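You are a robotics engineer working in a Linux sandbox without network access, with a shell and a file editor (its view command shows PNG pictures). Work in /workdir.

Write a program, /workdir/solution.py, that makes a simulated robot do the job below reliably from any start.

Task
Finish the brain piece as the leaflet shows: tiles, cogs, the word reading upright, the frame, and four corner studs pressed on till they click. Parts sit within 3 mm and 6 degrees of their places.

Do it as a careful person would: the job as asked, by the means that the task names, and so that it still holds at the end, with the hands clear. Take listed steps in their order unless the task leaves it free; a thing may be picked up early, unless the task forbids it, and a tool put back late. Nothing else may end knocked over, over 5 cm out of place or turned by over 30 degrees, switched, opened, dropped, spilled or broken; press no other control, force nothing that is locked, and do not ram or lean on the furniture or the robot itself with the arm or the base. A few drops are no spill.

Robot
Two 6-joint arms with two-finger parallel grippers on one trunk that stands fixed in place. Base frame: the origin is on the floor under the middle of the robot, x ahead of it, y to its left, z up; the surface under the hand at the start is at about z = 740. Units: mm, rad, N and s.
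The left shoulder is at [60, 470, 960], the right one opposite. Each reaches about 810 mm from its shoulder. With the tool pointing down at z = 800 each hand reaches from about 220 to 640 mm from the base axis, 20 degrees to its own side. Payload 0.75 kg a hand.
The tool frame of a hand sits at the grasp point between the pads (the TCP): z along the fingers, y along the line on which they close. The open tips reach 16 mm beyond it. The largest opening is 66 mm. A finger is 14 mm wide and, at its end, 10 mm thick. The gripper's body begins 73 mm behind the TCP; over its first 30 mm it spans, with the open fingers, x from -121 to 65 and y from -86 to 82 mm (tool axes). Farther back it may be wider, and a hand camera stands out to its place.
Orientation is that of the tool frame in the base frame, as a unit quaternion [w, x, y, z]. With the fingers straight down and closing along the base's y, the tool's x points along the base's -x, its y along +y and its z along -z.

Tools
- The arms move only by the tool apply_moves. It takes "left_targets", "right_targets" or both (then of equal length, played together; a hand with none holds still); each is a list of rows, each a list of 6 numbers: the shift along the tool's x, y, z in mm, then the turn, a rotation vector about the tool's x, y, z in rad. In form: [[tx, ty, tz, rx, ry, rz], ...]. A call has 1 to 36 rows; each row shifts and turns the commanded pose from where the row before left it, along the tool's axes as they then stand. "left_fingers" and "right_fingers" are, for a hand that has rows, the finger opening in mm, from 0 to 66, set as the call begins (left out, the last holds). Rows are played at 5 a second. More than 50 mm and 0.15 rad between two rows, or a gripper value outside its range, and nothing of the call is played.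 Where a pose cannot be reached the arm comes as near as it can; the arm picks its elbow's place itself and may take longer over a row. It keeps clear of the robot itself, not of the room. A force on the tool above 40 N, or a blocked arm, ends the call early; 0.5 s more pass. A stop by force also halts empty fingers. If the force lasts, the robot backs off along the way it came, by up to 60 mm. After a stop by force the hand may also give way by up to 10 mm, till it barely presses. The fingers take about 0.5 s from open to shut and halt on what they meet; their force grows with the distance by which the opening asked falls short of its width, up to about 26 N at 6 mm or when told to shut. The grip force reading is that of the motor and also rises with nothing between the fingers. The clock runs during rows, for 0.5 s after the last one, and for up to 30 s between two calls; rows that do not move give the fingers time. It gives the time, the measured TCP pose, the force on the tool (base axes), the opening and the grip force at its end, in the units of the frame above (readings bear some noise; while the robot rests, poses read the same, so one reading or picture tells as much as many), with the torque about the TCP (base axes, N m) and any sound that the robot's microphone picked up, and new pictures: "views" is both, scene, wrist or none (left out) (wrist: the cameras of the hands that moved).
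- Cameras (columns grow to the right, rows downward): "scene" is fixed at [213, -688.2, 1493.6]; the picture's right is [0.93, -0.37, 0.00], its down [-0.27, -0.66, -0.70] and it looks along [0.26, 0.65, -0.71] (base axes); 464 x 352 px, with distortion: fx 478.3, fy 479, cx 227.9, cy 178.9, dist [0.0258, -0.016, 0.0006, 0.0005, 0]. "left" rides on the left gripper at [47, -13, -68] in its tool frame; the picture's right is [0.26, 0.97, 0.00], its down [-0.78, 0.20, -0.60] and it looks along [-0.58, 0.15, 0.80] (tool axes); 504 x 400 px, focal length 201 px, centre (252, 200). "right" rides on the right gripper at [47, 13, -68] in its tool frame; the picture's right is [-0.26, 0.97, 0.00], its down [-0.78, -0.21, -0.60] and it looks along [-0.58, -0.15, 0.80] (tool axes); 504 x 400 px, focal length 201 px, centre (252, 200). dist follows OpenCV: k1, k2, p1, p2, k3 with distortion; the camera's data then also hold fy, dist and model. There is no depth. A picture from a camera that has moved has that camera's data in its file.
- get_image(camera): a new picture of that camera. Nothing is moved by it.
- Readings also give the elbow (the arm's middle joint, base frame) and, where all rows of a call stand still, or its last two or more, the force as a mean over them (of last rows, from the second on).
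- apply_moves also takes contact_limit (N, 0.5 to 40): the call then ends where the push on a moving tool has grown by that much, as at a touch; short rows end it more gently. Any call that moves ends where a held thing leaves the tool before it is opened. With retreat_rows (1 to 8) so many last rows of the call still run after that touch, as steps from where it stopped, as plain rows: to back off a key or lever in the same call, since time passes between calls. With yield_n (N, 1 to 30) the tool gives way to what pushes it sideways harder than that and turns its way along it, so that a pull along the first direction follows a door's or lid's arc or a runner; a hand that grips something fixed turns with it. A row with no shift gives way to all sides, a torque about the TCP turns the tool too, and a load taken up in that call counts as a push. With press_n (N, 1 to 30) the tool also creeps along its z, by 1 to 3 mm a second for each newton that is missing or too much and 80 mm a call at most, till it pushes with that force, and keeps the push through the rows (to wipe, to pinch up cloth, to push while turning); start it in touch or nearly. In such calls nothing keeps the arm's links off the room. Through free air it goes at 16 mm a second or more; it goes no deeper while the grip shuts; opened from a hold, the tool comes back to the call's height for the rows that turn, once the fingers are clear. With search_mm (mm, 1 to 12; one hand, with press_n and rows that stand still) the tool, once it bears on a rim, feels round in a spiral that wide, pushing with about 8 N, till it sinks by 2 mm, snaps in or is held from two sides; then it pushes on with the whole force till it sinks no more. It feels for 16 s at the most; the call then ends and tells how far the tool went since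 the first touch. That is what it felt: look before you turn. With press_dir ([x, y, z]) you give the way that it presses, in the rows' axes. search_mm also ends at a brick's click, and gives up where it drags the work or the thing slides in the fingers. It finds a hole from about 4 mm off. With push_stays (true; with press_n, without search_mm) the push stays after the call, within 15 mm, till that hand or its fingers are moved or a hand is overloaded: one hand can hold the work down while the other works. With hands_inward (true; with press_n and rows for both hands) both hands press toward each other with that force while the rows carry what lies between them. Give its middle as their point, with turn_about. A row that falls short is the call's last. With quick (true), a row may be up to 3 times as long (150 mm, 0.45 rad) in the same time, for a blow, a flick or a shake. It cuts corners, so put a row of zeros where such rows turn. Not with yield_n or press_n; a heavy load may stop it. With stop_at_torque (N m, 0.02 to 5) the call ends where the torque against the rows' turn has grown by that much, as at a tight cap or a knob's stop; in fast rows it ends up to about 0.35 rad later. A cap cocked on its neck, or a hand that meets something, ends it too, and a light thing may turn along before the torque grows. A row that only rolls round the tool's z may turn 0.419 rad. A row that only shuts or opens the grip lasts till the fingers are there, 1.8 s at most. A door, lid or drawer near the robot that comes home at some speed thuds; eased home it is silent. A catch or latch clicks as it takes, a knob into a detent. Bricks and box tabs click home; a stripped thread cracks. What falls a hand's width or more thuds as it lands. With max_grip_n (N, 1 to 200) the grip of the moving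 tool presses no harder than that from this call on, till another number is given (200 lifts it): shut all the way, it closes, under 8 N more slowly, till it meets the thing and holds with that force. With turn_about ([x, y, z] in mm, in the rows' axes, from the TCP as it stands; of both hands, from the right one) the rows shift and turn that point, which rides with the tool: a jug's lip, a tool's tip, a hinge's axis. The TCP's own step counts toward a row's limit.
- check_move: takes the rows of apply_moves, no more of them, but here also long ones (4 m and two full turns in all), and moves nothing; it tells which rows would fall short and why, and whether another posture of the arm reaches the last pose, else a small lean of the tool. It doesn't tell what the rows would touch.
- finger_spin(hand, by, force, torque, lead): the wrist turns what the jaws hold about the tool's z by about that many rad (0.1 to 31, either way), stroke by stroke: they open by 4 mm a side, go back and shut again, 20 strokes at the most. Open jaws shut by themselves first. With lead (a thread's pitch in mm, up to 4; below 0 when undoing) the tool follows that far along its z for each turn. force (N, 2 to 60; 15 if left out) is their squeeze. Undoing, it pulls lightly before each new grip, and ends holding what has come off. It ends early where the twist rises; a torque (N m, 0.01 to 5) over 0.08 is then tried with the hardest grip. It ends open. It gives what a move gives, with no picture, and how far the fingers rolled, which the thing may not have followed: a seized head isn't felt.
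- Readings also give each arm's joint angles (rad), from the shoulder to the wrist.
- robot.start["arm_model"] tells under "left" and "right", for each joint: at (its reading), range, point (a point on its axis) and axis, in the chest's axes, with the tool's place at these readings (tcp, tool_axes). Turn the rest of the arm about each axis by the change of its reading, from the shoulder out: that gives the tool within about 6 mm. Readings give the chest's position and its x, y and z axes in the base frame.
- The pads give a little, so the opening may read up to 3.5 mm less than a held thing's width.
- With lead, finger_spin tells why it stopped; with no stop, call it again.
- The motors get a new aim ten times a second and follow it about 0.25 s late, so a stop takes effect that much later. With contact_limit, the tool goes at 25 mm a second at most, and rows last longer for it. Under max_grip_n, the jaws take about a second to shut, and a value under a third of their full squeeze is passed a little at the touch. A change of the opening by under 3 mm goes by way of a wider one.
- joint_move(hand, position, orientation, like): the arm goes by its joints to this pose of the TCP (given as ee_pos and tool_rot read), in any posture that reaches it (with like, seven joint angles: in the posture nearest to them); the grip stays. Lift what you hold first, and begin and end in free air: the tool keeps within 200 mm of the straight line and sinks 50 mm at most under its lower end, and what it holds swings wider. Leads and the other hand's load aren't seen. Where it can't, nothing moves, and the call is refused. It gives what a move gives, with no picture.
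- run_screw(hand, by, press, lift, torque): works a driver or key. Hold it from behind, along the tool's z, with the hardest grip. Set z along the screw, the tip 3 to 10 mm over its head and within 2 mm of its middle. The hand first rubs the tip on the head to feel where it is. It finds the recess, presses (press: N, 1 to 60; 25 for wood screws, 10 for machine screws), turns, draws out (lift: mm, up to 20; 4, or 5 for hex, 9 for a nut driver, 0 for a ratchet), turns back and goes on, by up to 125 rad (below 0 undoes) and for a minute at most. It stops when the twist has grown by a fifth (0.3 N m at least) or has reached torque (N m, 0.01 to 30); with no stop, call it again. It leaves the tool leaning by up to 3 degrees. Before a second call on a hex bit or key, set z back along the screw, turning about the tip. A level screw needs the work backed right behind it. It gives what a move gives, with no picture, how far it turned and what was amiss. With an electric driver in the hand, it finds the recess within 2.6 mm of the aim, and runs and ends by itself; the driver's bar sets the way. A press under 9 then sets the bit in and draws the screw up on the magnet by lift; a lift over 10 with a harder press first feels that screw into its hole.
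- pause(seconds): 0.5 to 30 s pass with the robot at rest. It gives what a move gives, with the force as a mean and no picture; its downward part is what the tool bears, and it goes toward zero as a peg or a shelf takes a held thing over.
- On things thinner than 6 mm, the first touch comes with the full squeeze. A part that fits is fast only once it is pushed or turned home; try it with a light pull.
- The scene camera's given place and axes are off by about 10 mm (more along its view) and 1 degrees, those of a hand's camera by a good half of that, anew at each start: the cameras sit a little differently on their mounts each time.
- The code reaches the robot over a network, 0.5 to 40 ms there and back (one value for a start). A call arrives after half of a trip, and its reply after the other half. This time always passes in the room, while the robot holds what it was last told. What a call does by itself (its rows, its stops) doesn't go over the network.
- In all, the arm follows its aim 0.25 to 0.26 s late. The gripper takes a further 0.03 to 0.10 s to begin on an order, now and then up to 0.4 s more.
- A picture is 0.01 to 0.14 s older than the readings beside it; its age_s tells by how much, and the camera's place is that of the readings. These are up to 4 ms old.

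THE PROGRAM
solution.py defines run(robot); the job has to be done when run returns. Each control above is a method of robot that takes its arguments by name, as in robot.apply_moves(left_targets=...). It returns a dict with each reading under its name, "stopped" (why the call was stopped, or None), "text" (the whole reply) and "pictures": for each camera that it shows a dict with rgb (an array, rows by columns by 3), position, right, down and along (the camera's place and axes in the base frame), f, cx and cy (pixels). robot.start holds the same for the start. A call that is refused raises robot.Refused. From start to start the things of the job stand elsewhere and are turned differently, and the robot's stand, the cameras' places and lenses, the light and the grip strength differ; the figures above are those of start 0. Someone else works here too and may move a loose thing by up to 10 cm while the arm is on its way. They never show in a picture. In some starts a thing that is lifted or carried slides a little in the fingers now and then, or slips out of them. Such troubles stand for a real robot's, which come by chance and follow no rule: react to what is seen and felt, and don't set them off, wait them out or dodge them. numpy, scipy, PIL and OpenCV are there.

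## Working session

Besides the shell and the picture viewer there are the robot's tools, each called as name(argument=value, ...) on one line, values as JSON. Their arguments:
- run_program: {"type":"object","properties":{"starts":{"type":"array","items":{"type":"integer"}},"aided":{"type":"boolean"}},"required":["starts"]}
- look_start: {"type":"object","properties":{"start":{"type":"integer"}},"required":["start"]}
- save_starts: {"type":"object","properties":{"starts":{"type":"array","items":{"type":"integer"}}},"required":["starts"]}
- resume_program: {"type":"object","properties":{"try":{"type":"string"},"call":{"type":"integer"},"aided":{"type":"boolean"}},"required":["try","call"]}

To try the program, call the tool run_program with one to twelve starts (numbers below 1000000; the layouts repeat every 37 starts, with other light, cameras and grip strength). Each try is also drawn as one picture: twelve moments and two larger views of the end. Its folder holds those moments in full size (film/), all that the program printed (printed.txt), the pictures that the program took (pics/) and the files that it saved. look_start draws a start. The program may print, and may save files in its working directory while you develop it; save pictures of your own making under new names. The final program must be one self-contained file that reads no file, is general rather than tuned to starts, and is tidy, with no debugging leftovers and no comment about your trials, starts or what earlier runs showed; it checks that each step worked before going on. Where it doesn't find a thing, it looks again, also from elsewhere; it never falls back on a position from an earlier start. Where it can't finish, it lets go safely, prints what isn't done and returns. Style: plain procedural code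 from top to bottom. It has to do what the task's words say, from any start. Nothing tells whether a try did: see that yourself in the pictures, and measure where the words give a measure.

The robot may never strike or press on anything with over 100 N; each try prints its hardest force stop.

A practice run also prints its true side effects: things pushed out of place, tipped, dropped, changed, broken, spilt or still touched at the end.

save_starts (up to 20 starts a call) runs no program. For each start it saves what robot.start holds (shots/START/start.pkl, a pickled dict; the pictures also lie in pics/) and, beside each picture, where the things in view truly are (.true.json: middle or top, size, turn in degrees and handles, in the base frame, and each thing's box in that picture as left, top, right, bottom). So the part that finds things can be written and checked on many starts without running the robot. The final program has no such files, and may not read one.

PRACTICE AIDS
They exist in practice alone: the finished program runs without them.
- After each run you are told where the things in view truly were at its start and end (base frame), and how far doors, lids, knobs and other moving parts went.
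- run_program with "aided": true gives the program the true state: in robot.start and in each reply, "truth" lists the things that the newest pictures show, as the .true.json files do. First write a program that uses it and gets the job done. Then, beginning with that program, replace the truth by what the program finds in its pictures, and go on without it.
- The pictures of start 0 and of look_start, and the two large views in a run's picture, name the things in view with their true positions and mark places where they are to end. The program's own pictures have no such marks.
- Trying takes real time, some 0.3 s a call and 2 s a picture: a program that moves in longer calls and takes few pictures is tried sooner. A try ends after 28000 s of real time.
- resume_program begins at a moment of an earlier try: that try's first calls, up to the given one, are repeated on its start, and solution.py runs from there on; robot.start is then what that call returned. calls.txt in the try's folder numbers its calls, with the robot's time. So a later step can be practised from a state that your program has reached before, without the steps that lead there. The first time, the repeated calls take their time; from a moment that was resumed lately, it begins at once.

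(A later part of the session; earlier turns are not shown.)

```bash
cd /workdir; ls; ls runs | tail -15; cat dev/build.sh; wc -l src/*.py solution.py
```

```text
__pycache__
dev
pics
runs
shots
solution.py
src
start0
034_start20
035_start20
035_start3
036_start148
036_start149
036_start157
036_start158
036_start159
036_start160
036_start161
036_start162
036_start163
036_start164
036_start165
036_start166
#!/bin/bash
# usage: build.sh [extra files...]  -> solution.py with debug wrapper ; build.sh final -> clean file
cd /workdir; cat src/*.py | grep -v '#DBG' > dev/final.py; (cat src/*.py; echo 'note = snap = keep = checkpoint = lambda *a: None; CALLS = [0]') > dev/core.py
if [ "$1" = final ]; then cp dev/final.py solution.py; else cat src/*.py dev/wrap.py "$@" > solution.py; fi
python3 -m py_compile solution.py dev/core.py
    95 src/10_geometry.py
   298 src/20_arm.py
   122 src/30_shapes.py
    93 src/35_parts.py
   254 src/40_fit.py
   139 src/50_calib.py
    59 src/55_survey.py
   166 src/60_detect.py
   125 src/65_recognise.py
   311 src/70_plan.py
   462 src/75_hand.py
   126 src/90_main.py
  2277 solution.py
  4527 total
```

```bash
cd /workdir; cat dev/stops.py; ls runs/036_start159; grep -n -i "stop" runs/036_start159/calls.txt | head -30
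```

```text
import pickle, sys, glob, numpy as np
sys.path.insert(0,'dev')
from core import *
np.set_printoptions(suppress=True,precision=1,linewidth=220)
def load(p):
    out=[]
    with open(p,'rb') as f:
        while True:
            try: out.append(pickle.load(f))
            except Exception: return out
for d in sorted(sum([glob.glob('runs/%s_start*'%a) for a in sys.argv[1:]],[])):
    L=load(d+'/log.pkl')
    for i,(n,a,r) in enumerate(L):
        if r.get('stopped') and 'force' in r['stopped']:
            h='left' if 'left_targets' in a else 'right'
            p=L[i-1][2]; t0,t1=read_pose(p,h),read_pose(r,h)
            rows=np.array(a[h+'_targets']); k=int(r['stopped'].split('row ')[1].split()[0])
            print(d[5:],i+1,h[0],'from',t0[:3,3],'reach %.0f'%wrist_reach(h,t0),'at',t1[:3,3],'reach %.0f'%wrist_reach(h,t1),'F',np.array(r[h+'_force']),'row',k,'/',len(rows),'step %.0f %.2f'%(np.linalg.norm(rows[k-1,:3]),np.linalg.norm(rows[k-1,3:])),'J',backward(h,t1)/DEG, r.get('heard'))
calls.txt
film
film.png
job0.pkl
job1.pkl
job10.pkl
job11.pkl
job12.pkl
job2.pkl
job3.pkl
job4.pkl
job5.pkl
job6.pkl
job7.pkl
job8.pkl
job9.pkl
log.pkl
notes.txt
pics
printed.txt
snaps.pkl
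solution.py
survey0.pkl
survey1.pkl
```

```bash
cd /workdir; python3 dev/stops.py 036; cat runs/036_start159/printed.txt | tail; cat runs/036_start159/notes.txt | head -120
```

```text
036_start159 76 l from [491.3  15.  804.3] reach 586 at [491.2  16.8 816.1] reach 587 F [-20.2  20.   -1.9] row 6 / 11 step 0 0.00 J [-42.5  59.7 -49.6 -13.2  68.8  49.5] None
036_start159 78 l from [487.6  19.9 814.8] reach 587 at [489.2  19.9 820.2] reach 586 F [-22.  21.   0.] row 6 / 11 step 1 0.01 J [-42.4  59.  -49.1 -13.2  69.7  49.7] None
036_start159 182 l from [593.9 116.4 815.7] reach 597 at [574.5 157.6 835.1] reach 597 F [ 4.6 -4.5 -0.1] row 16 / 27 step 6 0.12 J [-33.8  62.2 -59.5   7.8  85.  -65.9] None
036_start159 183 l from [574.5 157.6 835.1] reach 597 at [576.2 147.  849.6] reach 596 F [-5.6  4.3  1.3] row 3 / 14 step 8 0.11 J [-34.8  60.1 -57.9   8.6  82.5 -59.4] None
036_start159 445 r from [543.3  -8.  781.7] reach 593 at [542.4  -9.1 786.9] reach 594 F [-30.  -21.7   3.3] row 3 / 6 step 11 0.01 J [ 36.5  67.7 -55.5  29.   59.2 -64.2] None
036_start159 467 r from [539.4 -12.6 779.1] reach 596 at [540.5 -10.8 786.1] reach 598 F [-9.2 -7.   3. ] row 5 / 12 step 3 0.01 J [ 37.3  69.2 -59.7  24.5  62.9 -58.8] None
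036_start159 476 r from [540.3 -11.1 780.4] reach 595 at [540.2 -10.5 800.8] reach 592 F [-22.4 -18.    4.2] row 3 / 7 step 7 0.00 J [ 37.5  65.3 -54.4  24.8  60.  -60.5] None
The left arm was stopped: stopped in row 6 (left hand): the force on the tool passed its limit at 40 N (the readings are from after the stop); the commanded pose is now the measured one
The left arm was stopped: stopped in row 6 (left hand): the force on the tool passed its limit at 40 N (the readings are from after the stop); the commanded pose is now the measured one
The left arm was stopped: stopped in row 16 (left hand): the force on the tool passed its limit at 40 N (the readings are from after the stop); the commanded pose is now the measured one
The left arm was stopped: stopped in row 3 (left hand): the force on the tool passed its limit at 40 N (the readings are from after the stop); the commanded pose is now the measured one
The right arm was stopped: stopped in row 3 (right hand): the force on the tool passed its limit at 40 N (the readings are from after the stop); the commanded pose is now the measured one
The right arm was stopped: stopped in row 5 (right hand): the force on the tool passed its limit at 40 N (the readings are from after the stop); the commanded pose is now the measured one
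The right arm was stopped: stopped in row 3 (right hand): the force on the tool passed its limit at 40 N (the readings are from after the stop); the commanded pose is now the measured one
1|3|3 ASTRAY left [-2.81 37.1   7.64  8.87 -0.85 -1.12]
3|7|7 ASTRAY right [ 14.74  33.17   5.44 -22.69   4.3   20.79]
12|29|36 SOFT left 0.00
20|53|73 SOFT right 0.00
24|67|92 KEYS left 8
28|82|110 KEYS right 7
28|82|121 SURVEY True [448.35  47.4 ] -90.3924334303364 [('teal bar', '0.90', 534, 232), ('teal bar', '0.88', 386, 352), ('red bar', '0.84', 554, -198), ('red bar', '0.79', 612, -198), ('word', '0.67', 602, 106), ('large cog', '0.63', 310, 260), ('small cog', '0.60', 714, -258), ('stud', '0.97', 340, -96), ('stud', '0.92', 420, 482), ('stud', '0.89', 462, 436), ('stud', '0.86', 316, -2), ('red tile', '0.77', 396, -250), ('teal tile', '0.84', 412, 214)]
28|82|121 STEP 0 red tile
28|82|122   travel right 0 [ 389.76 -200.3   837.15]
30|94|133   inspect red tile True 0.90 [ 399.27 -253.04  754.79] tilt 0 yaw 75 False
30|94|134   plan right final True gap 5 rough False tip 0 lean 10 10 reach 379 574 [424.08   7.79 779.42]
30|94|134   travel right 0 [ 399.43 -252.43  822.81]
31|97|138   hover 0.93 n 90 l 0.91 [ 0.11  0.34 -0.55] [ 0.14 -0.46  0.31]
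32|99|142   hover 0.90 n 90 l 0.90 [-0.09  0.13 -0.4 ] [ 0.04 -0.57  0.34]
32|99|142     lower 21.4 push -0.2 [0.39 0.99] 0.18 [ 0.06  2.64  1.8   0.07 -0.35  0.05] tilt 0.7
33|100|143     lower 17.9 push -0.8 [-1.18  1.4 ] 0.29 [-0.07  2.37  1.42 -0.02 -0.37 -0.02] tilt 0.7
34|100|143     lower 12.0 push -1.9 [0.61 0.04] 0.02 [ 0.5   1.86 -1.35 -0.01  0.18 -0.03] tilt 1.0
35|101|144     lower 7.9 push -0.2 [0.93 0.14] -0.15 [ 0.24  2.51 -0.    0.05 -0.37  0.03] tilt 1.0
36|102|145     lower 5.2 push -1.8 [-0.12 -0.03] -0.10 [ 0.02  1.85  0.36 -0.07 -0.34 -0.06] tilt 1.0
37|102|146     lower 2.6 push 0.4 [ 0.13 -0.03] -0.10 [ 0.38  2.67  0.17 -0.03 -0.38  0.01] tilt 1.1
38|103|148     lower 0.2 push 0.0 [0.19 0.15] 0.08 [ 0.31  2.53  0.39  0.04 -0.33  0.02] tilt 1.0
40|105|150   closed w 16.3 of 17.0 [0.58 0.23 0.11] 29.3
41|106|153   held 0.89 n 53 w 16.3 l 0.81 [ 0.27 -1.53  0.24] [-1.16 -0.36  0.41]
41|106|153   travel right 0 [423.73   8.12 813.41]
42|111|161   held 0.90 n 54 w 16.3 l 0.77 [ 0.27 -0.11  0.05] [ 0.07 -0.03  0.06]
42|111|161   panel 0.90 n 224 [0.26 0.63 0.15] [-0.07 -0.12 -0.03] [448.57  47.9 ]
42|111|161     lower 28.0 push 1.0 [ 1.72 -0.04] 0.10 [-0.45  3.14  2.09  0.07 -0.38 -0.03] tilt 0.2
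43|112|162     lower 25.1 push 1.5 [ 0.44 -0.22] -0.04 [ 0.1   3.52  1.94  0.1  -0.36  0.01] tilt 0.3
44|112|164     lower 21.7 push -0.5 [ 0.4  -0.77] -0.35 [-0.43  2.44  0.77  0.1  -0.31  0.05] tilt 0.3
45|113|165     lower 15.6 push -0.3 [ 1.26 -0.8 ] -0.20 [-0.31  2.52 -1.22  0.08 -0.32  0.06] tilt 0.2
46|114|166     lower 13.1 push 0.6 [0.11 0.01] -0.03 [-0.34  3.   -0.02  0.08 -0.37  0.03] tilt 0.1
47|114|167     lower 11.4 push 0.4 [-1.18  0.21] 0.01 [-0.17  2.93  1.11  0.1  -0.37  0.02] tilt 0.4
48|115|169     lower 7.6 push 0.0 [-0.66  0.97] 0.26 [ 0.05  2.77  0.4  -0.07 -0.35  0.02] tilt 0.3
49|116|170     lower 7.6 push -0.0 [-1.61  1.24] 0.11 [-0.08  2.73  1.23  0.05 -0.4  -0.01] tilt 0.5
50|117|171     lower 5.3 push -0.7 [-1.53  0.32] 0.12 [ 0.06  2.33  0.39  0.11 -0.36 -0.03] tilt 0.5
51|117|173     lower 2.6 push -1.4 [-0.01 -0.06] -0.05 [-0.08  1.91 -1.39  0.04  0.37  0.02] tilt 0.3
52|118|174     lower 1.1 push 0.8 [-0.66 -0.04] -0.22 [-0.21  3.21  1.12  0.08 -0.35  0.01] tilt 0.3
53|119|176     lower -1.0 push 0.0 [-0.53 -0.  ] -0.22 [ 1.14  2.75 -1.22  0.02  0.17  0.01] tilt 0.3
54|120|179   held 0.89 n 30 w 16.3 l 0.78 [ 0.07  0.19 -0.01] [ 0.13  0.01 -0.14]
54|120|179   close 0.88 n 153 [ 0.02 -0.27 -0.01]
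54|120|179   left 0.7 tilt 0.5 [ 0.41 -0.24  0.61]
56|123|183 ASTRAY right [ -0.29 -27.7   19.1    0.88 -12.05   4.78]
57|124|185   travel right 0 [388.65  35.08 847.68]
59|129|194   panel 0.91 n 798 [-0.05 -0.06  0.16] [-0.02  0.    0.01] [448.49  47.57]
59|129|194   check 0.87 n 110 l 0.91 True lift 0.2 [-0.7  -0.23  0.15 -0.08 -0.03 -0.15] [0.87 0.87 0.86 0.86 0.45]
59|129|194 STEP 1 teal tile
59|129|194   travel right 0 [ 310. -400.  980.]
61|134|201   travel left 0 [456.26 237.45 837.15]
63|139|209   inspect teal tile True 0.87 [412.81 216.51 754.79] tilt 0 yaw 161 False
63|139|209   plan left final True gap 5 rough False tip 0 lean 20 20 reach 367 581 [490.44  12.22 780.2 ]
63|139|209   travel left 0 [410.68 217.25 823.59]
64|142|213   hover 0.90 n 90 l 0.91 [ 0.57  0.05 -0.76] [-0.05  0.38 -0.53]
65|144|216   hover 0.91 n 90 l 0.89 [ 0.57 -0.14 -0.26] [ 0.21  0.3  -0.23]
65|144|216     lower 22.4 push -0.7 [-0.81  1.21] -0.24 [-0.67  2.41  2.4   0.08 -0.36  0.07] tilt 0.2
66|145|217     lower 17.8 push -0.2 [0.21 1.42] -0.10 [ 0.32  2.59  0.66  0.07 -0.34  0.04] tilt 0.5
67|145|218     lower 12.6 push -0.8 [0.2 1.2] -0.00 [ 0.2   2.31 -0.09  0.06 -0.36  0.05] tilt 0.6
68|146|219     lower 9.4 push -0.1 [-1.89  0.26] 0.15 [ 0.3   2.55  1.03  0.07 -0.39  0.07] tilt 0.2
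69|147|220     lower 4.7 push -1.1 [ 0.37 -0.42] -0.30 [ 0.38  2.1  -1.57 -0.08  0.07 -0.07] tilt 0.7
70|148|221     lower 2.6 push -0.8 [ 0.37 -0.22] -0.09 [ 0.24  2.18  0.45  0.09 -0.35  0.09] tilt 0.8
71|148|222     lower -0.5 push 0.0 [ 0.97 -0.45] 0.24 [ 0.34  2.54 -0.38  0.1  -0.34  0.09] tilt 1.0
73|150|224   closed w 16.4 of 17.0 [-0.65 -0.47 -0.31] 28.9
74|152|228   held 0.75 n 50 w 16.4 l 0.84 [ 0.03  0.03 -0.13] [-0.75  0.29 -0.57]
74|152|228   travel left 0 [490.22  13.02 812.54]
75|156|235   held 0.93 n 50 w 16.4 l 0.85 [-0.23  1.29 -0.29] [ 0.57 -0.15 -0.43]
75|156|235   panel 0.92 n 105 [-0.48 -0.43 -0.09] [ 0.07  0.05 -0.05] [448.11  47.21]
75|156|235   travel left 0 [490.02  12.53 812.26]
76|158|239 STOPPED stopped in row 6 (left hand): the force on the tool passed its limit at 40 N (the readings are from after the stop); the commanded pose is now the measured one
76|158|239 ASTRAY left [  2.8   -3.1   39.81 -23.74 -61.83  25.1 ]
76|158|239   held 0.90 n 50 w 16.4 l 0.86 [ 0.07  0.16 -0.21] [-0.43  0.12  0.82]
76|158|239   panel 0.93 n 149 [ 0.31  0.08 -0.1 ] [-0.03  0.07  0.04] [448.37  47.34]
77|159|240   travel left 0 [490.14  13.45 812.87]
78|161|243 STOPPED stopped in row 6 (left hand): the force on the tool passed its limit at 40 N (the readings are from after the stop); the commanded pose is now the measured one
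78|161|243 ASTRAY left [  2.22   1.78  44.06 -25.36 -86.38  26.99]
78|161|243   held 0.92 n 48 w 16.4 l 0.85 [ 0.1   0.07 -0.14] [-0.12  0.01  0.28]
78|161|243   panel 0.94 n 151 [-0.08 -0.19  0.15] [-0.02  0.07 -0.02] [448.28  47.25]
78|161|243     lower 42.0 push -1.5 [ 7.21 -1.59] 0.19 [-0.39  1.57 -1.55  0.04  0.31 -0.01] tilt 2.7
79|162|245     lower 42.5 push -0.6 [1.9  0.26] 0.17 [-0.35  2.11  1.66  0.08 -0.32  0.03] tilt 1.6
80|162|246     lower 41.3 push 0.4 [0.33 0.21] 0.08 [ 0.02  2.67  0.2   0.04 -0.32  0.04] tilt 1.3
81|163|247     lower 41.5 push 0.5 [-1.91  0.25] -0.24 [ 0.12  2.76  1.92 -0.09 -0.33 -0.01] tilt 1.0
82|164|248     lower 38.1 push 0.1 [-1.06  0.23] -0.12 [ 0.3   2.56  0.64 -0.09 -0.4  -0.03] tilt 1.2
83|164|249     lower 35.0 push 0.3 [-1.5   0.15] -0.15 [-0.27  2.73  0.89 -0.11 -0.37  0.01] tilt 1.1
84|165|250     lower 29.5 push 0.1 [ 0.83 -0.03] -0.09 [ 0.32  2.6  -1.34  0.12  0.32  0.1 ] tilt 1.6
85|166|251     lower 26.6 push 0.9 [ 0.39 -0.02] 0.07 [ 0.04  3.09  0.44  0.05 -0.33  0.05] tilt 1.6
86|167|252     lower 22.0 push -0.3 [0.96 0.02] 0.08 [-0.43  2.43 -0.73  0.03 -0.39  0.  ] tilt 1.8
87|167|253     lower 16.6 push 0.3 [ 1.44 -0.28] 0.18 [ 0.02  2.78 -1.1   0.01 -0.35  0.07] tilt 2.0
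88|168|254     lower 15.1 push 1.3 [ 0.   -0.27] 0.12 [-0.87  3.47  0.39 -0.05 -0.32 -0.02] tilt 1.7
89|169|255     lower 11.0 push 0.2 [-0.3  -0.32] 0.09 [-0.23  2.84 -0.02 -0.05 -0.34  0.01] tilt 1.8
90|170|256     lower 9.1 push 0.7 [-0.78 -0.41] 0.04 [-0.09  3.22  0.62 -0.1  -0.35 -0.01] tilt 1.6
91|170|257     lower 5.6 push -0.2 [-0.01 -0.49] 0.01 [ 0.05  2.67 -0.96 -0.06 -0.2   0.01] tilt 1.9
92|171|258     lower 3.8 push -0.3 [-0.09 -0.42] 0.08 [-0.82  2.67 -0.54 -0.04 -0.05 -0.03] tilt 1.9
93|172|259     lower 3.6 push 0.3 [-1.6  -0.61] -0.05 [-0.55  3.03  1.61 -0.11 -0.35 -0.05] tilt 1.6
94|172|260     lower 2.2 push 1.3 [-1.39 -0.08] -0.05 [ 0.03  3.64 -0.68 -0.07  0.03 -0.04] tilt 1.6
95|173|262     lower -0.7 push 1.3 [-1.16  0.9 ] -0.20 [ 0.09  3.63  0.28  0.03 -0.3   0.  ] tilt 1.6
96|174|265   held 0.98 n 26 w 16.4 l 0.83 [ 0.04  0.31 -0.2 ] [ 0.33  0.   -0.28]
96|174|265   close 0.86 n 66 [-0.23  0.12  0.18]
96|174|265   left 1.3 tilt 2.2 [-1.08 -0.41  0.93]
98|178|270 ASTRAY left [ 0.2  -4.93 14.2  -3.35 -3.46 -0.42]
99|178|271   travel left 0 [518.12  44.58 847.84]
101|183|278   panel 0.90 n 442 [ 0.47 -0.29 -0.16] [0.03 0.06 0.13] [448.47  47.22]
101|183|278   check 0.92 n 110 l 0.86 True lift 0.2 [ 0.53 -0.16 -0.01 -0.02 -1.26  1.51] [0.9  0.92 0.91 0.91 0.45]
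101|183|278 STEP 2 small cog
101|183|279   travel left 0 [310. 400. 980.]
103|189|284   travel right 0 [ 675.73 -223.1   832.92]
105|195|292   inspect small cog True 0.92 [ 718.02 -258.87  744.98] tilt 0 yaw 21 False
105|195|292   plan right final True gap 5 rough False tip 0 lean 35 35 reach 571 574 [439.97  98.06 781.23]
105|195|292   travel right 0 [ 712.02 -261.17  810.72]
106|197|296   hover 0.90 n 50 l 0.50 [-0.02  0.21  0.2 ] [-0.01 -0.05  0.12]
107|199|299   hover 0.90 n 50 l 0.50 [-0.01 -0.48  0.13] [-0.01 -0.08  0.12]
107|199|299     lower 16.2 push 0.5 [ 2.14 -0.57] 0.20 [-0.07  3.08 -1.38  0.09 -0.38  0.08] tilt 0.9
108|200|300     lower 17.0 push 0.7 [-1.87 -0.01] 0.28 [-0.22  3.26  2.22  0.08 -0.38  0.05] tilt 0.6
109|200|301     lower 12.5 push -0.4 [-1.49  0.85] 0.26 [ 0.74  2.56  0.77 -0.12 -0.39 -0.1 ] tilt 0.7
110|201|302     lower 8.0 push 0.5 [-0.43 -0.18] -0.24 [-0.38  3.14  0.34  0.1  -0.25  0.08] tilt 0.3
111|202|303     lower 4.1 push 0.8 [ 0.41 -0.15] -0.23 [-0.54  3.4   0.15  0.07 -0.42  0.04] tilt 0.0
112|203|304     lower 1.4 push -0.5 [0.05 0.99] 0.28 [-0.13  2.58  0.33 -0.04 -0.38 -0.03] tilt 0.4
113|203|307     lower -0.6 push -0.7 [0.47 0.89] 0.10 [ 0.3   2.49 -1.83 -0.16  0.26 -0.13] tilt 0.3
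115|205|310   closed w 29.8 of 32.0 [-0.54 -0.14 -1.09] 29.3
116|207|313   teeth [0.89 0.67 0.64]
116|207|313   held 0.89 n 48 w 29.8 l 0.50 [ 0.13 -0.35  0.04] [-0.05 -0.    0.11]
116|207|313   travel right 0 [440.04  98.13 819.09]
117|212|321   teeth [0.65 0.88 0.68]
```

```bash
cd /workdir; cat src/20_arm.py
```

```text
# ---------------------------------------------------------------- the arms

UPPER_ARM = np.array([60.0, 0.0, 300.0])
FOREARM = 300.0
HAND_LENGTH = 199.7
WRIST_TO_TOOL = np.array([[0, 0, 1], [0, 1, 0], [-1, 0, 0.0]])
EASY_REACH, MOST_REACH = 565.0, 604.0
MOUNT = {"left": twist([47.5, -12.6, -68.0, -0.5443, -0.4190, 1.2650]),
         "right": twist([47.5, 12.6, -68.3, -0.4482, -0.5835, 1.7594])}
# How far an aim must lie below or above a joint's angle before friction lets the joint move.
DEAD_BAND = np.array([[-2, -50, -16, -2, -3, -3], [2, -6, -1, 2, 3, 3]]) * 1e-3
STIFFNESS = np.array([200, 150, 200, 40, 100, 30])
# Spread of an arm's errors: joint zeros, camera mount, shoulder pose, sag, link lengths.
ARM_SPREAD = np.r_[np.array([1, 1, 1.5, 3, 3, 3]) * DEG, [6, 6, 8], [0.6 * DEG] * 3,
                   [3, 3, 3], [0.25 * DEG] * 3, [0.4 * DEG] * 4, [0.7] * 2]


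def shoulder(hand):
    return np.array([60.0, 470.0 * SIDE[hand], 960.0])


def azimuth(hand, place):
    away = place - shoulder(hand)
    return np.arctan2(away[1], away[0])


def forward(hand, joints, longer=(0, 0)):
    upper = rot_z(joints[0]) @ rot_y(joints[1])
    fore = upper @ rot_y(joints[2])
    wrist = fore @ rot_x(joints[3]) @ rot_y(joints[4]) @ rot_x(joints[5])
    place = (shoulder(hand) + upper @ (UPPER_ARM + longer[0] * UP) + fore[:, 0] * (FOREARM + longer[1])
             + wrist[:, 0] * HAND_LENGTH)
    return pose(wrist @ WRIST_TO_TOOL, place)


def wrist_of(hand, tools):
    return tools[..., :3, 3] - HAND_LENGTH * tools[..., :3, 2] - shoulder(hand)


def wrist_reach(hand, tools):
    return np.linalg.norm(wrist_of(hand, tools), axis=-1)


def backward(hand, tools):
    """The joint angles of a tool pose, or of an array of them."""
    wrist, far, upper = wrist_of(hand, tools), wrist_reach(hand, tools), np.linalg.norm(UPPER_ARM)
    crank = np.arctan2(UPPER_ARM[0], UPPER_ARM[2])
    at_shoulder = np.arccos(np.clip((upper ** 2 + far ** 2 - FOREARM ** 2) / (2 * upper * far), -1, 1))
    at_elbow = np.arccos(np.clip((upper ** 2 + FOREARM ** 2 - far ** 2) / (2 * upper * FOREARM), -1, 1))
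    swing = np.arctan2(wrist[..., 1], wrist[..., 0])
    lift = np.pi / 2 - np.arcsin(wrist[..., 2] / far) - at_shoulder - crank
    bend = np.pi / 2 - at_elbow + crank
    undo_forearm = Rotation.from_euler("zy", -np.stack([swing, lift + bend], -1).reshape(-1, 2)).as_matrix()
    rest = undo_forearm.reshape(tools[..., :3, :3].shape) @ tools[..., :3, :3] @ WRIST_TO_TOOL.T
    return np.stack([swing, lift, bend, np.arctan2(rest[..., 1, 0], -rest[..., 2, 0]),
                     np.arccos(np.clip(rest[..., 0, 0], -1, 1)), np.arctan2(rest[..., 0, 1], rest[..., 0, 2])], -1)


def true_tool(hand, joints, errors):
    """Where the tool truly is at these joint readings."""
    pitch = joints[1] + joints[2]
    hand_lever = np.cos(pitch) * np.cos(joints[4]) - np.sin(pitch) * np.sin(joints[4]) * np.cos(joints[3])
    load = [0.7 * np.sin(joints[1] + 0.2) + 0.5 * np.cos(pitch), np.cos(pitch) + 0.3 * hand_lever,
            -np.cos(pitch) * np.sin(joints[4]) * np.sin(joints[3]), hand_lever]
    tool = forward(hand, joints + errors[:6] + np.r_[0, errors[18:22] * load, 0], errors[22:24])
    base = pose(place=shoulder(hand))
    return base @ twist(errors[12:18]) @ inverse(base) @ tool


def camera_mount(hand, errors):
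    return MOUNT[hand] @ twist(errors[6:12])


def joints_for(job, hand, tool):
    """The joint readings at which the tool truly has this pose."""
    aim = tool
    for _ in range(4):
        joints = backward(hand, aim)
        aim = forward(hand, joints) @ inverse(true_tool(hand, joints, job[hand]["errors"])) @ tool
    return backward(hand, aim)


def tool_now(job, hand):
    return true_tool(hand, job[hand]["joints"], job[hand]["errors"])


def read_pose(reply, hand):
    w, x, y, z = reply[hand + "_tool_rot"]
    rot = Rotation.from_quat([x, y, z, w]).as_matrix()
    return pose(rot, reply[hand + "_ee_pos"])


def take_readings(job, reply):
    for hand in HANDS:
        job[hand]["joints"] = backward(hand, read_pose(reply, hand))
        job[hand]["width"] = reply[hand + "_width"]
    job["reply"] = reply
    heard = str(reply.get("heard"))
    if "snap" in heard or "pop" in heard:
        job["clicked"] = heard.rfind("snap") > heard.rfind("pop")
    if reply.get("heard"): note("HEARD", reply["heard"])  #DBG


def reset_aim(job, hand):
    """Gives the arm an aim that is known exactly, a little above where it stands."""
    robot, here = job["robot"], read_pose(job["reply"], hand)
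    x, y, z, w = Rotation.from_matrix(here[:3, :3]).as_quat().tolist()
    for offset in ((0, 0, 12), (0, 15 * SIDE[hand], 15), (15, 30 * SIDE[hand], 30)):
        aim = shift(*offset) @ here
        try:
            reply = robot.joint_move(hand=hand, position=aim[:3, 3].tolist(), orientation=[w, x, y, z],
                                     like=job["reply"][hand + "_joint angles"])
        except robot.Refused as refusal:  #DBG
            note("REFUSED", refusal); continue  #DBG
        except robot.Refused:
            continue
        take_readings(job, reply)
        job[hand].update(aim=aim, astray=False)
        break


def send(job, hand, aims, opening=None, look=False, **options):
    """Plays a list of aims as rows; a look returns the hand camera's view at their end."""
    arm, rows = job[hand], [] if aims else [[0.0] * 6] * 2
    for target in aims:
        step = untwist(inverse(arm["aim"]) @ target)
        pieces = int(max(np.linalg.norm(step[:3]) / 48, np.linalg.norm(step[3:]) / 0.145)) + 1
        for left in range(pieces, 0, -1):
            row = untwist(inverse(arm["aim"]) @ target) / left
            rows.append([float(value) for value in row])
            arm["aim"] = arm["aim"] @ twist(row)
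    if opening is not None:
        options[hand + "_fingers"] = float(np.clip(opening, 0, 66))
    for first in range(0, len(rows), 36):
        last = first + 36 >= len(rows)
        reply = job["robot"].apply_moves(**{hand + "_targets": rows[first:first + 36]}, **options,
                                         views="wrist" if look and last else "none")
        take_readings(job, reply)
        arm["astray"] |= "out of reach" in reply["text"]
        if "out of reach" in reply["text"]: note("SHORT", reply["text"].split("out of reach")[1].split("\n")[0][35:150])  #DBG
        if reply["stopped"]:
            note("STOPPED", reply["stopped"])  #DBG
            print("The", hand, "arm was stopped:", reply["stopped"])
            arm["aim"] = read_pose(reply, hand)
            if "measured one" not in reply["text"]:
                reset_aim(job, hand)
            break
    if look:
        if hand not in reply["pictures"]:
            reply = job["robot"].get_image(camera=hand)
        return make_view(job, hand, reply["pictures"][hand])


def follow(job, hand, path, rest=2, **options):
    """Moves through joint readings, aiming past each by the dead band of the way that the joint turns."""
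    arm = job[hand]
    band, before, aims = arm["band"], arm["joints"], []
    way = np.zeros(6)
    for joints in path:
        way = np.where(abs(joints - before) > 3e-4, np.sign(joints - before), way)
        offset = band.mean(0) + way * (band[1] - band[0]) / 2
        aims.append(forward(hand, joints + offset))
        before = joints
    view = send(job, hand, aims + aims[-1:] * rest, **options)
    short = path[-1] - arm["joints"]
    arm["astray"] |= abs(short[:2]).max() > 0.025 or abs(short).max() > 0.06
    if arm["astray"]: note("ASTRAY", hand, short * 1e3)  #DBG
    if not (job["reply"]["stopped"] or arm["astray"]):
        band += 0.3 * short * [1 - 0.7 * (way > 0), 1 - 0.7 * (way < 0)]
    return view


def glide(hand, start, end, stride=35.0):
    """Tool poses along a straight line, turning the way round that the wrist allows."""
    headings = [wrap(heading_of(tool) - azimuth(hand, tool[:3, 3])) + azimuth(hand, tool[:3, 3])
                for tool in (start, end)]
    first, last = (rot_z(-heading) @ tool[:3, :3] for heading, tool in zip(headings, (start, end)))
    tip = Rotation.from_matrix(first.T @ last).as_rotvec()
    turn = np.hypot(headings[1] - headings[0], np.linalg.norm(tip))
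    count = int(max(np.linalg.norm(end[:3, 3] - start[:3, 3]) / stride, turn / 0.125)) + 1
    tools, most = [], max(wrist_reach(hand, start), wrist_reach(hand, end), EASY_REACH)
    for part in np.arange(1, count + 1) / count:
        rot = rot_z(headings[0] + part * (headings[1] - headings[0])) @ first @ cv2.Rodrigues(part * tip)[0]
        tool = pose(rot, start[:3, 3] + part * (end[:3, 3] - start[:3, 3]))
        excess = wrist_reach(hand, tool) - most
        if excess > 0 and part < 1:
            tool[:2, 3] -= excess * unit(wrist_of(hand, tool)[:2])
        tools.append(tool)
    return tools


def move(job, hand, tools, stride=35.0, **options):
    """Moves the tool in straight lines through true poses, slowing down at each."""
    path, start = [job[hand]["joints"]], tool_now(job, hand)
    for tool in tools:
        path += [joints_for(job, hand, step) for step in glide(hand, start, tool, stride)]
        if abs(path[-1] - path[-2]).max() > 0.012:
            path[-1:] = [path[-2] + part * (path[-1] - path[-2]) for part in (0.6, 0.9, 1)]
        start = tool
    return follow(job, hand, path[1:], **options)


# ---------------------------------------------------------------- fine motion

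# Fine motion uses the joints with little play: swing, shoulder, wrist pitch and the hand's own turn.
STEERED = [0, 1, 4, 5]
PLAY = np.array([2.5, 0, 0, 0, 5, 5]) * 1e-3
LEAST_REVERSAL = np.array([0.4, 0, 0, 0, 3, 1.5]) * 1e-3
TOUCH, LIGHT_PUSH = 2.0, 3.0


def joint_slopes(job, hand, point):
    """How a point of the tool shifts, and how the tool turns, as each joint turns."""
    tool, *others = (forward(hand, job[hand]["joints"] + step) for step in np.vstack([np.zeros(6), 1e-5 * np.eye(6)]))
    return np.array([np.r_[carry(other, point) - carry(tool, point), untwist(other @ inverse(tool))[3:]]
                     for other in others]).T / 1e-5


def joint_torques(job, hand):
    """What each motor bears beyond the arm's own weight, in N m."""
    slopes, reply = joint_slopes(job, hand, -HAND_LENGTH * UP), job["reply"]
    return -np.r_[slopes[:3, :3].T @ reply[hand + "_force"] / 1000, slopes[3:, 3:].T @ reply[hand + "_moment"]]


def torques_for(job, hand, point, force):
    """The torques with which a point of the tool presses straight down."""
    return -force * joint_slopes(job, hand, point)[2] / 1000 + np.eye(6)[1] * job[hand]["drag"]


def push_of(job, hand):
    """How hard the tool presses down, in N beyond the shoulder's friction."""
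    return (joint_torques(job, hand)[1] - job[hand]["drag"]) / -joint_slopes(job, hand, np.zeros(3))[2, 1] * 1000


def turn_joints(job, hand, steps, **options):
    """Aims at each of these offsets from the joints' present aims."""
    aim = backward(hand, job[hand]["aim"])
    return send(job, hand, [forward(hand, aim + step) for step in steps], **options)


def bear(job, hand, torques, parts=(1,)):
    """Changes the aim so that the arm's middle joints bear these torques."""
    step = (torques - joint_torques(job, hand)) / STIFFNESS * [0, 1, 1, 1, 1, 0]
    turn_joints(job, hand, [part * step for part in parts])


def fine_step(job, hand, point, offset, yaw):
    """The change of aim that shifts a point of the tool and turns it about the vertical."""
    step = -0.5 * joint_torques(job, hand) / STIFFNESS
    step[STEERED] = np.linalg.solve(joint_slopes(job, hand, point)[[0, 1, 2, 5]][:, STEERED], np.r_[offset, yaw])
    return step


def remaining(job, hand, carried, goal):
    """The shift and the turn about the vertical that would take a frame on the tool to its goal."""
    now = tool_now(job, hand) @ carried
    return goal[:3, 3] - now[:3, 3], untwist(goal @ inverse(now))[5]


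def lower(job, hand, carried, goal, stride, free=0.0, slant=np.zeros(2)):
    """Lowers a frame that rides with the tool to a goal in short steps; returns the height that is left.

    It is steered onto a line through the goal while it is higher than free, and stops where it touches.
    """
    arm, way, heights = job[hand], np.array([0, 1, 0, 0, -1, 0]), [np.inf] * 4
    for _ in range(30):
        miss, yaw = remaining(job, hand, carried, goal)
        height, aside, push = -miss[2], miss[:2] - slant * miss[2], push_of(job, hand)
        note("    lower %.1f push %.1f" % (height, push), rot_z(-arm["joints"][0])[:2, :2] @ aside, "%.2f" % (yaw / DEG), joint_torques(job, hand), "tilt %.1f" % (tilt_of(inverse(goal) @ tool_now(job, hand) @ carried) / DEG))  #DBG
        if height < 0.7 or push > TOUCH + 2 * (height > free + 6) or np.linalg.norm(aside) > 15:
            break
        heights.append(height)
        if heights[-5] - height < 1.2:
            note("  STALLED")  #DBG
            arm["astray"] = True
            break
        if height > free + 4:
            arm["drag"] += 0.15 * np.clip(joint_torques(job, hand)[1] - arm["drag"], -0.4, 0.8)
        down, gain = min(stride, height + 0.3, max((height - free) / 2.5, 2.2)), 0.6 * (height > free + 0.3)
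        step = fine_step(job, hand, carried[:3, 3], np.r_[gain * aside - slant * down, -down], gain * yaw)
        step[(step * way < 0) & (abs(step) < LEAST_REVERSAL)] = 0
        before, way = way, np.where(step == 0, way, np.sign(step))
        turn_joints(job, hand, [step + (way - before) * PLAY / 2])
    return height


def feel(job, hand, carried, goal, aside, swing):
    """Rubs a frame lightly to and fro over its goal, while it drifts to a line that lies aside of it."""
    miss, yaw = remaining(job, hand, carried, goal)
    point, across = carried[:3, 3], rot_z(job[hand]["joints"][0])[:, 1]
    drift = fine_step(job, hand, point, (miss + aside * across) * [1, 1, 0], yaw)
    drift[1] = (torques_for(job, hand, point, LIGHT_PUSH) - joint_torques(job, hand))[1] / STIFFNESS[1]
    note("    feel %.1f %.3f" % (aside, swing), drift * 1e3)  #DBG
    beats = np.arange(1, 13)
    steps = np.outer(beats / 12, drift)
    steps[:, 4] += swing * np.sin(beats * np.pi / 2)
    steps[:, 5] += swing * np.sin(beats * np.pi / 3) * 0.7
    turn_joints(job, hand, steps)
```

```bash
cd /workdir; rm -rf dev/src_v9; cp -r src dev/src_v9; dev/build.sh final; wc solution.py; grep -n -E "note\(|snap\(|keep\(|checkpoint|DBG|open\(|pickle|truth|CALLS" solution.py; python3 -m pyflakes solution.py 2>&1 | head; awk 'length>120' solution.py | wc -l; sed -n 1,330p solution.py | head -100
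```

```text
  2199  14320 109542 solution.py
python3.13: No module named pyflakes
28
"""Builds the brain piece: tiles, cogs, word, frame bars and corner studs.

The hand cameras measure everything. Known shapes are fitted to the edges in their pictures; the
panel serves as the target on which each arm is calibrated. Poses are 4x4 matrices, in mm and rad.
"""
from itertools import product

import cv2
import numpy as np
from scipy.spatial import ConvexHull
from scipy.spatial.transform import Rotation

HANDS = ("left", "right")
SIDE = {"left": 1.0, "right": -1.0}
DEG = np.pi / 180
UP = np.array([0.0, 0.0, 1.0])


# ---------------------------------------------------------------- poses

def pose(rot=np.eye(3), place=(0, 0, 0)):
    out = np.eye(4)
    out[:3, :3] = rot
    out[:3, 3] = place
    return out


def inverse(frame):
    return pose(frame[:3, :3].T, -frame[:3, :3].T @ frame[:3, 3])


def carry(frame, points):
    return np.asarray(points, float) @ frame[:3, :3].T + frame[:3, 3]


def shift(x, y, z):
    return pose(place=(x, y, z))


def twist(step):
    """The pose of a shift followed by a rotation vector."""
    return pose(cv2.Rodrigues(np.array(step[3:], float))[0], step[:3])


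def untwist(frame):
    return np.r_[frame[:3, 3], Rotation.from_matrix(frame[:3, :3]).as_rotvec()]


def rot_x(a):
    return np.array([[1, 0, 0], [0, np.cos(a), -np.sin(a)], [0, np.sin(a), np.cos(a)]])


def rot_y(a):
    return np.array([[np.cos(a), 0, np.sin(a)], [0, 1, 0], [-np.sin(a), 0, np.cos(a)]])


def rot_z(a):
    return np.array([[np.cos(a), -np.sin(a), 0], [np.sin(a), np.cos(a), 0], [0, 0, 1]])


def level(x, y, z, yaw):
    return pose(rot_z(yaw), (x, y, z))


def yaw_of(frame):
    return np.arctan2(frame[1, 0], frame[0, 0])


def tilt_of(frame):
    return np.arccos(np.clip(frame[2, 2], -1, 1))


def wrap(angle, period=2 * np.pi):
    return (angle + period / 2) % period - period / 2


def unit(vectors):
    return vectors / (np.linalg.norm(vectors, axis=-1, keepdims=True) + 1e-12)


def tool_rot(heading, lean):
    """Fingers down, their tips leaning toward the heading, which is also where the camera looks."""
    return rot_z(heading) @ rot_y(-lean) @ np.diag([-1.0, 1.0, -1.0])


def heading_of(tool):
    return np.arctan2(-tool[0, 1], tool[1, 1])


def frame_shift_matrix(frame):
    """Turns a small twist given in a frame into the same motion given in its parent."""
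    rot, place = frame[:3, :3], frame[:3, 3]
    return np.block([[rot, np.cross(place, rot.T).T], [np.zeros((3, 3)), rot]])


# ---------------------------------------------------------------- the arms

UPPER_ARM = np.array([60.0, 0.0, 300.0])
FOREARM = 300.0
HAND_LENGTH = 199.7
```

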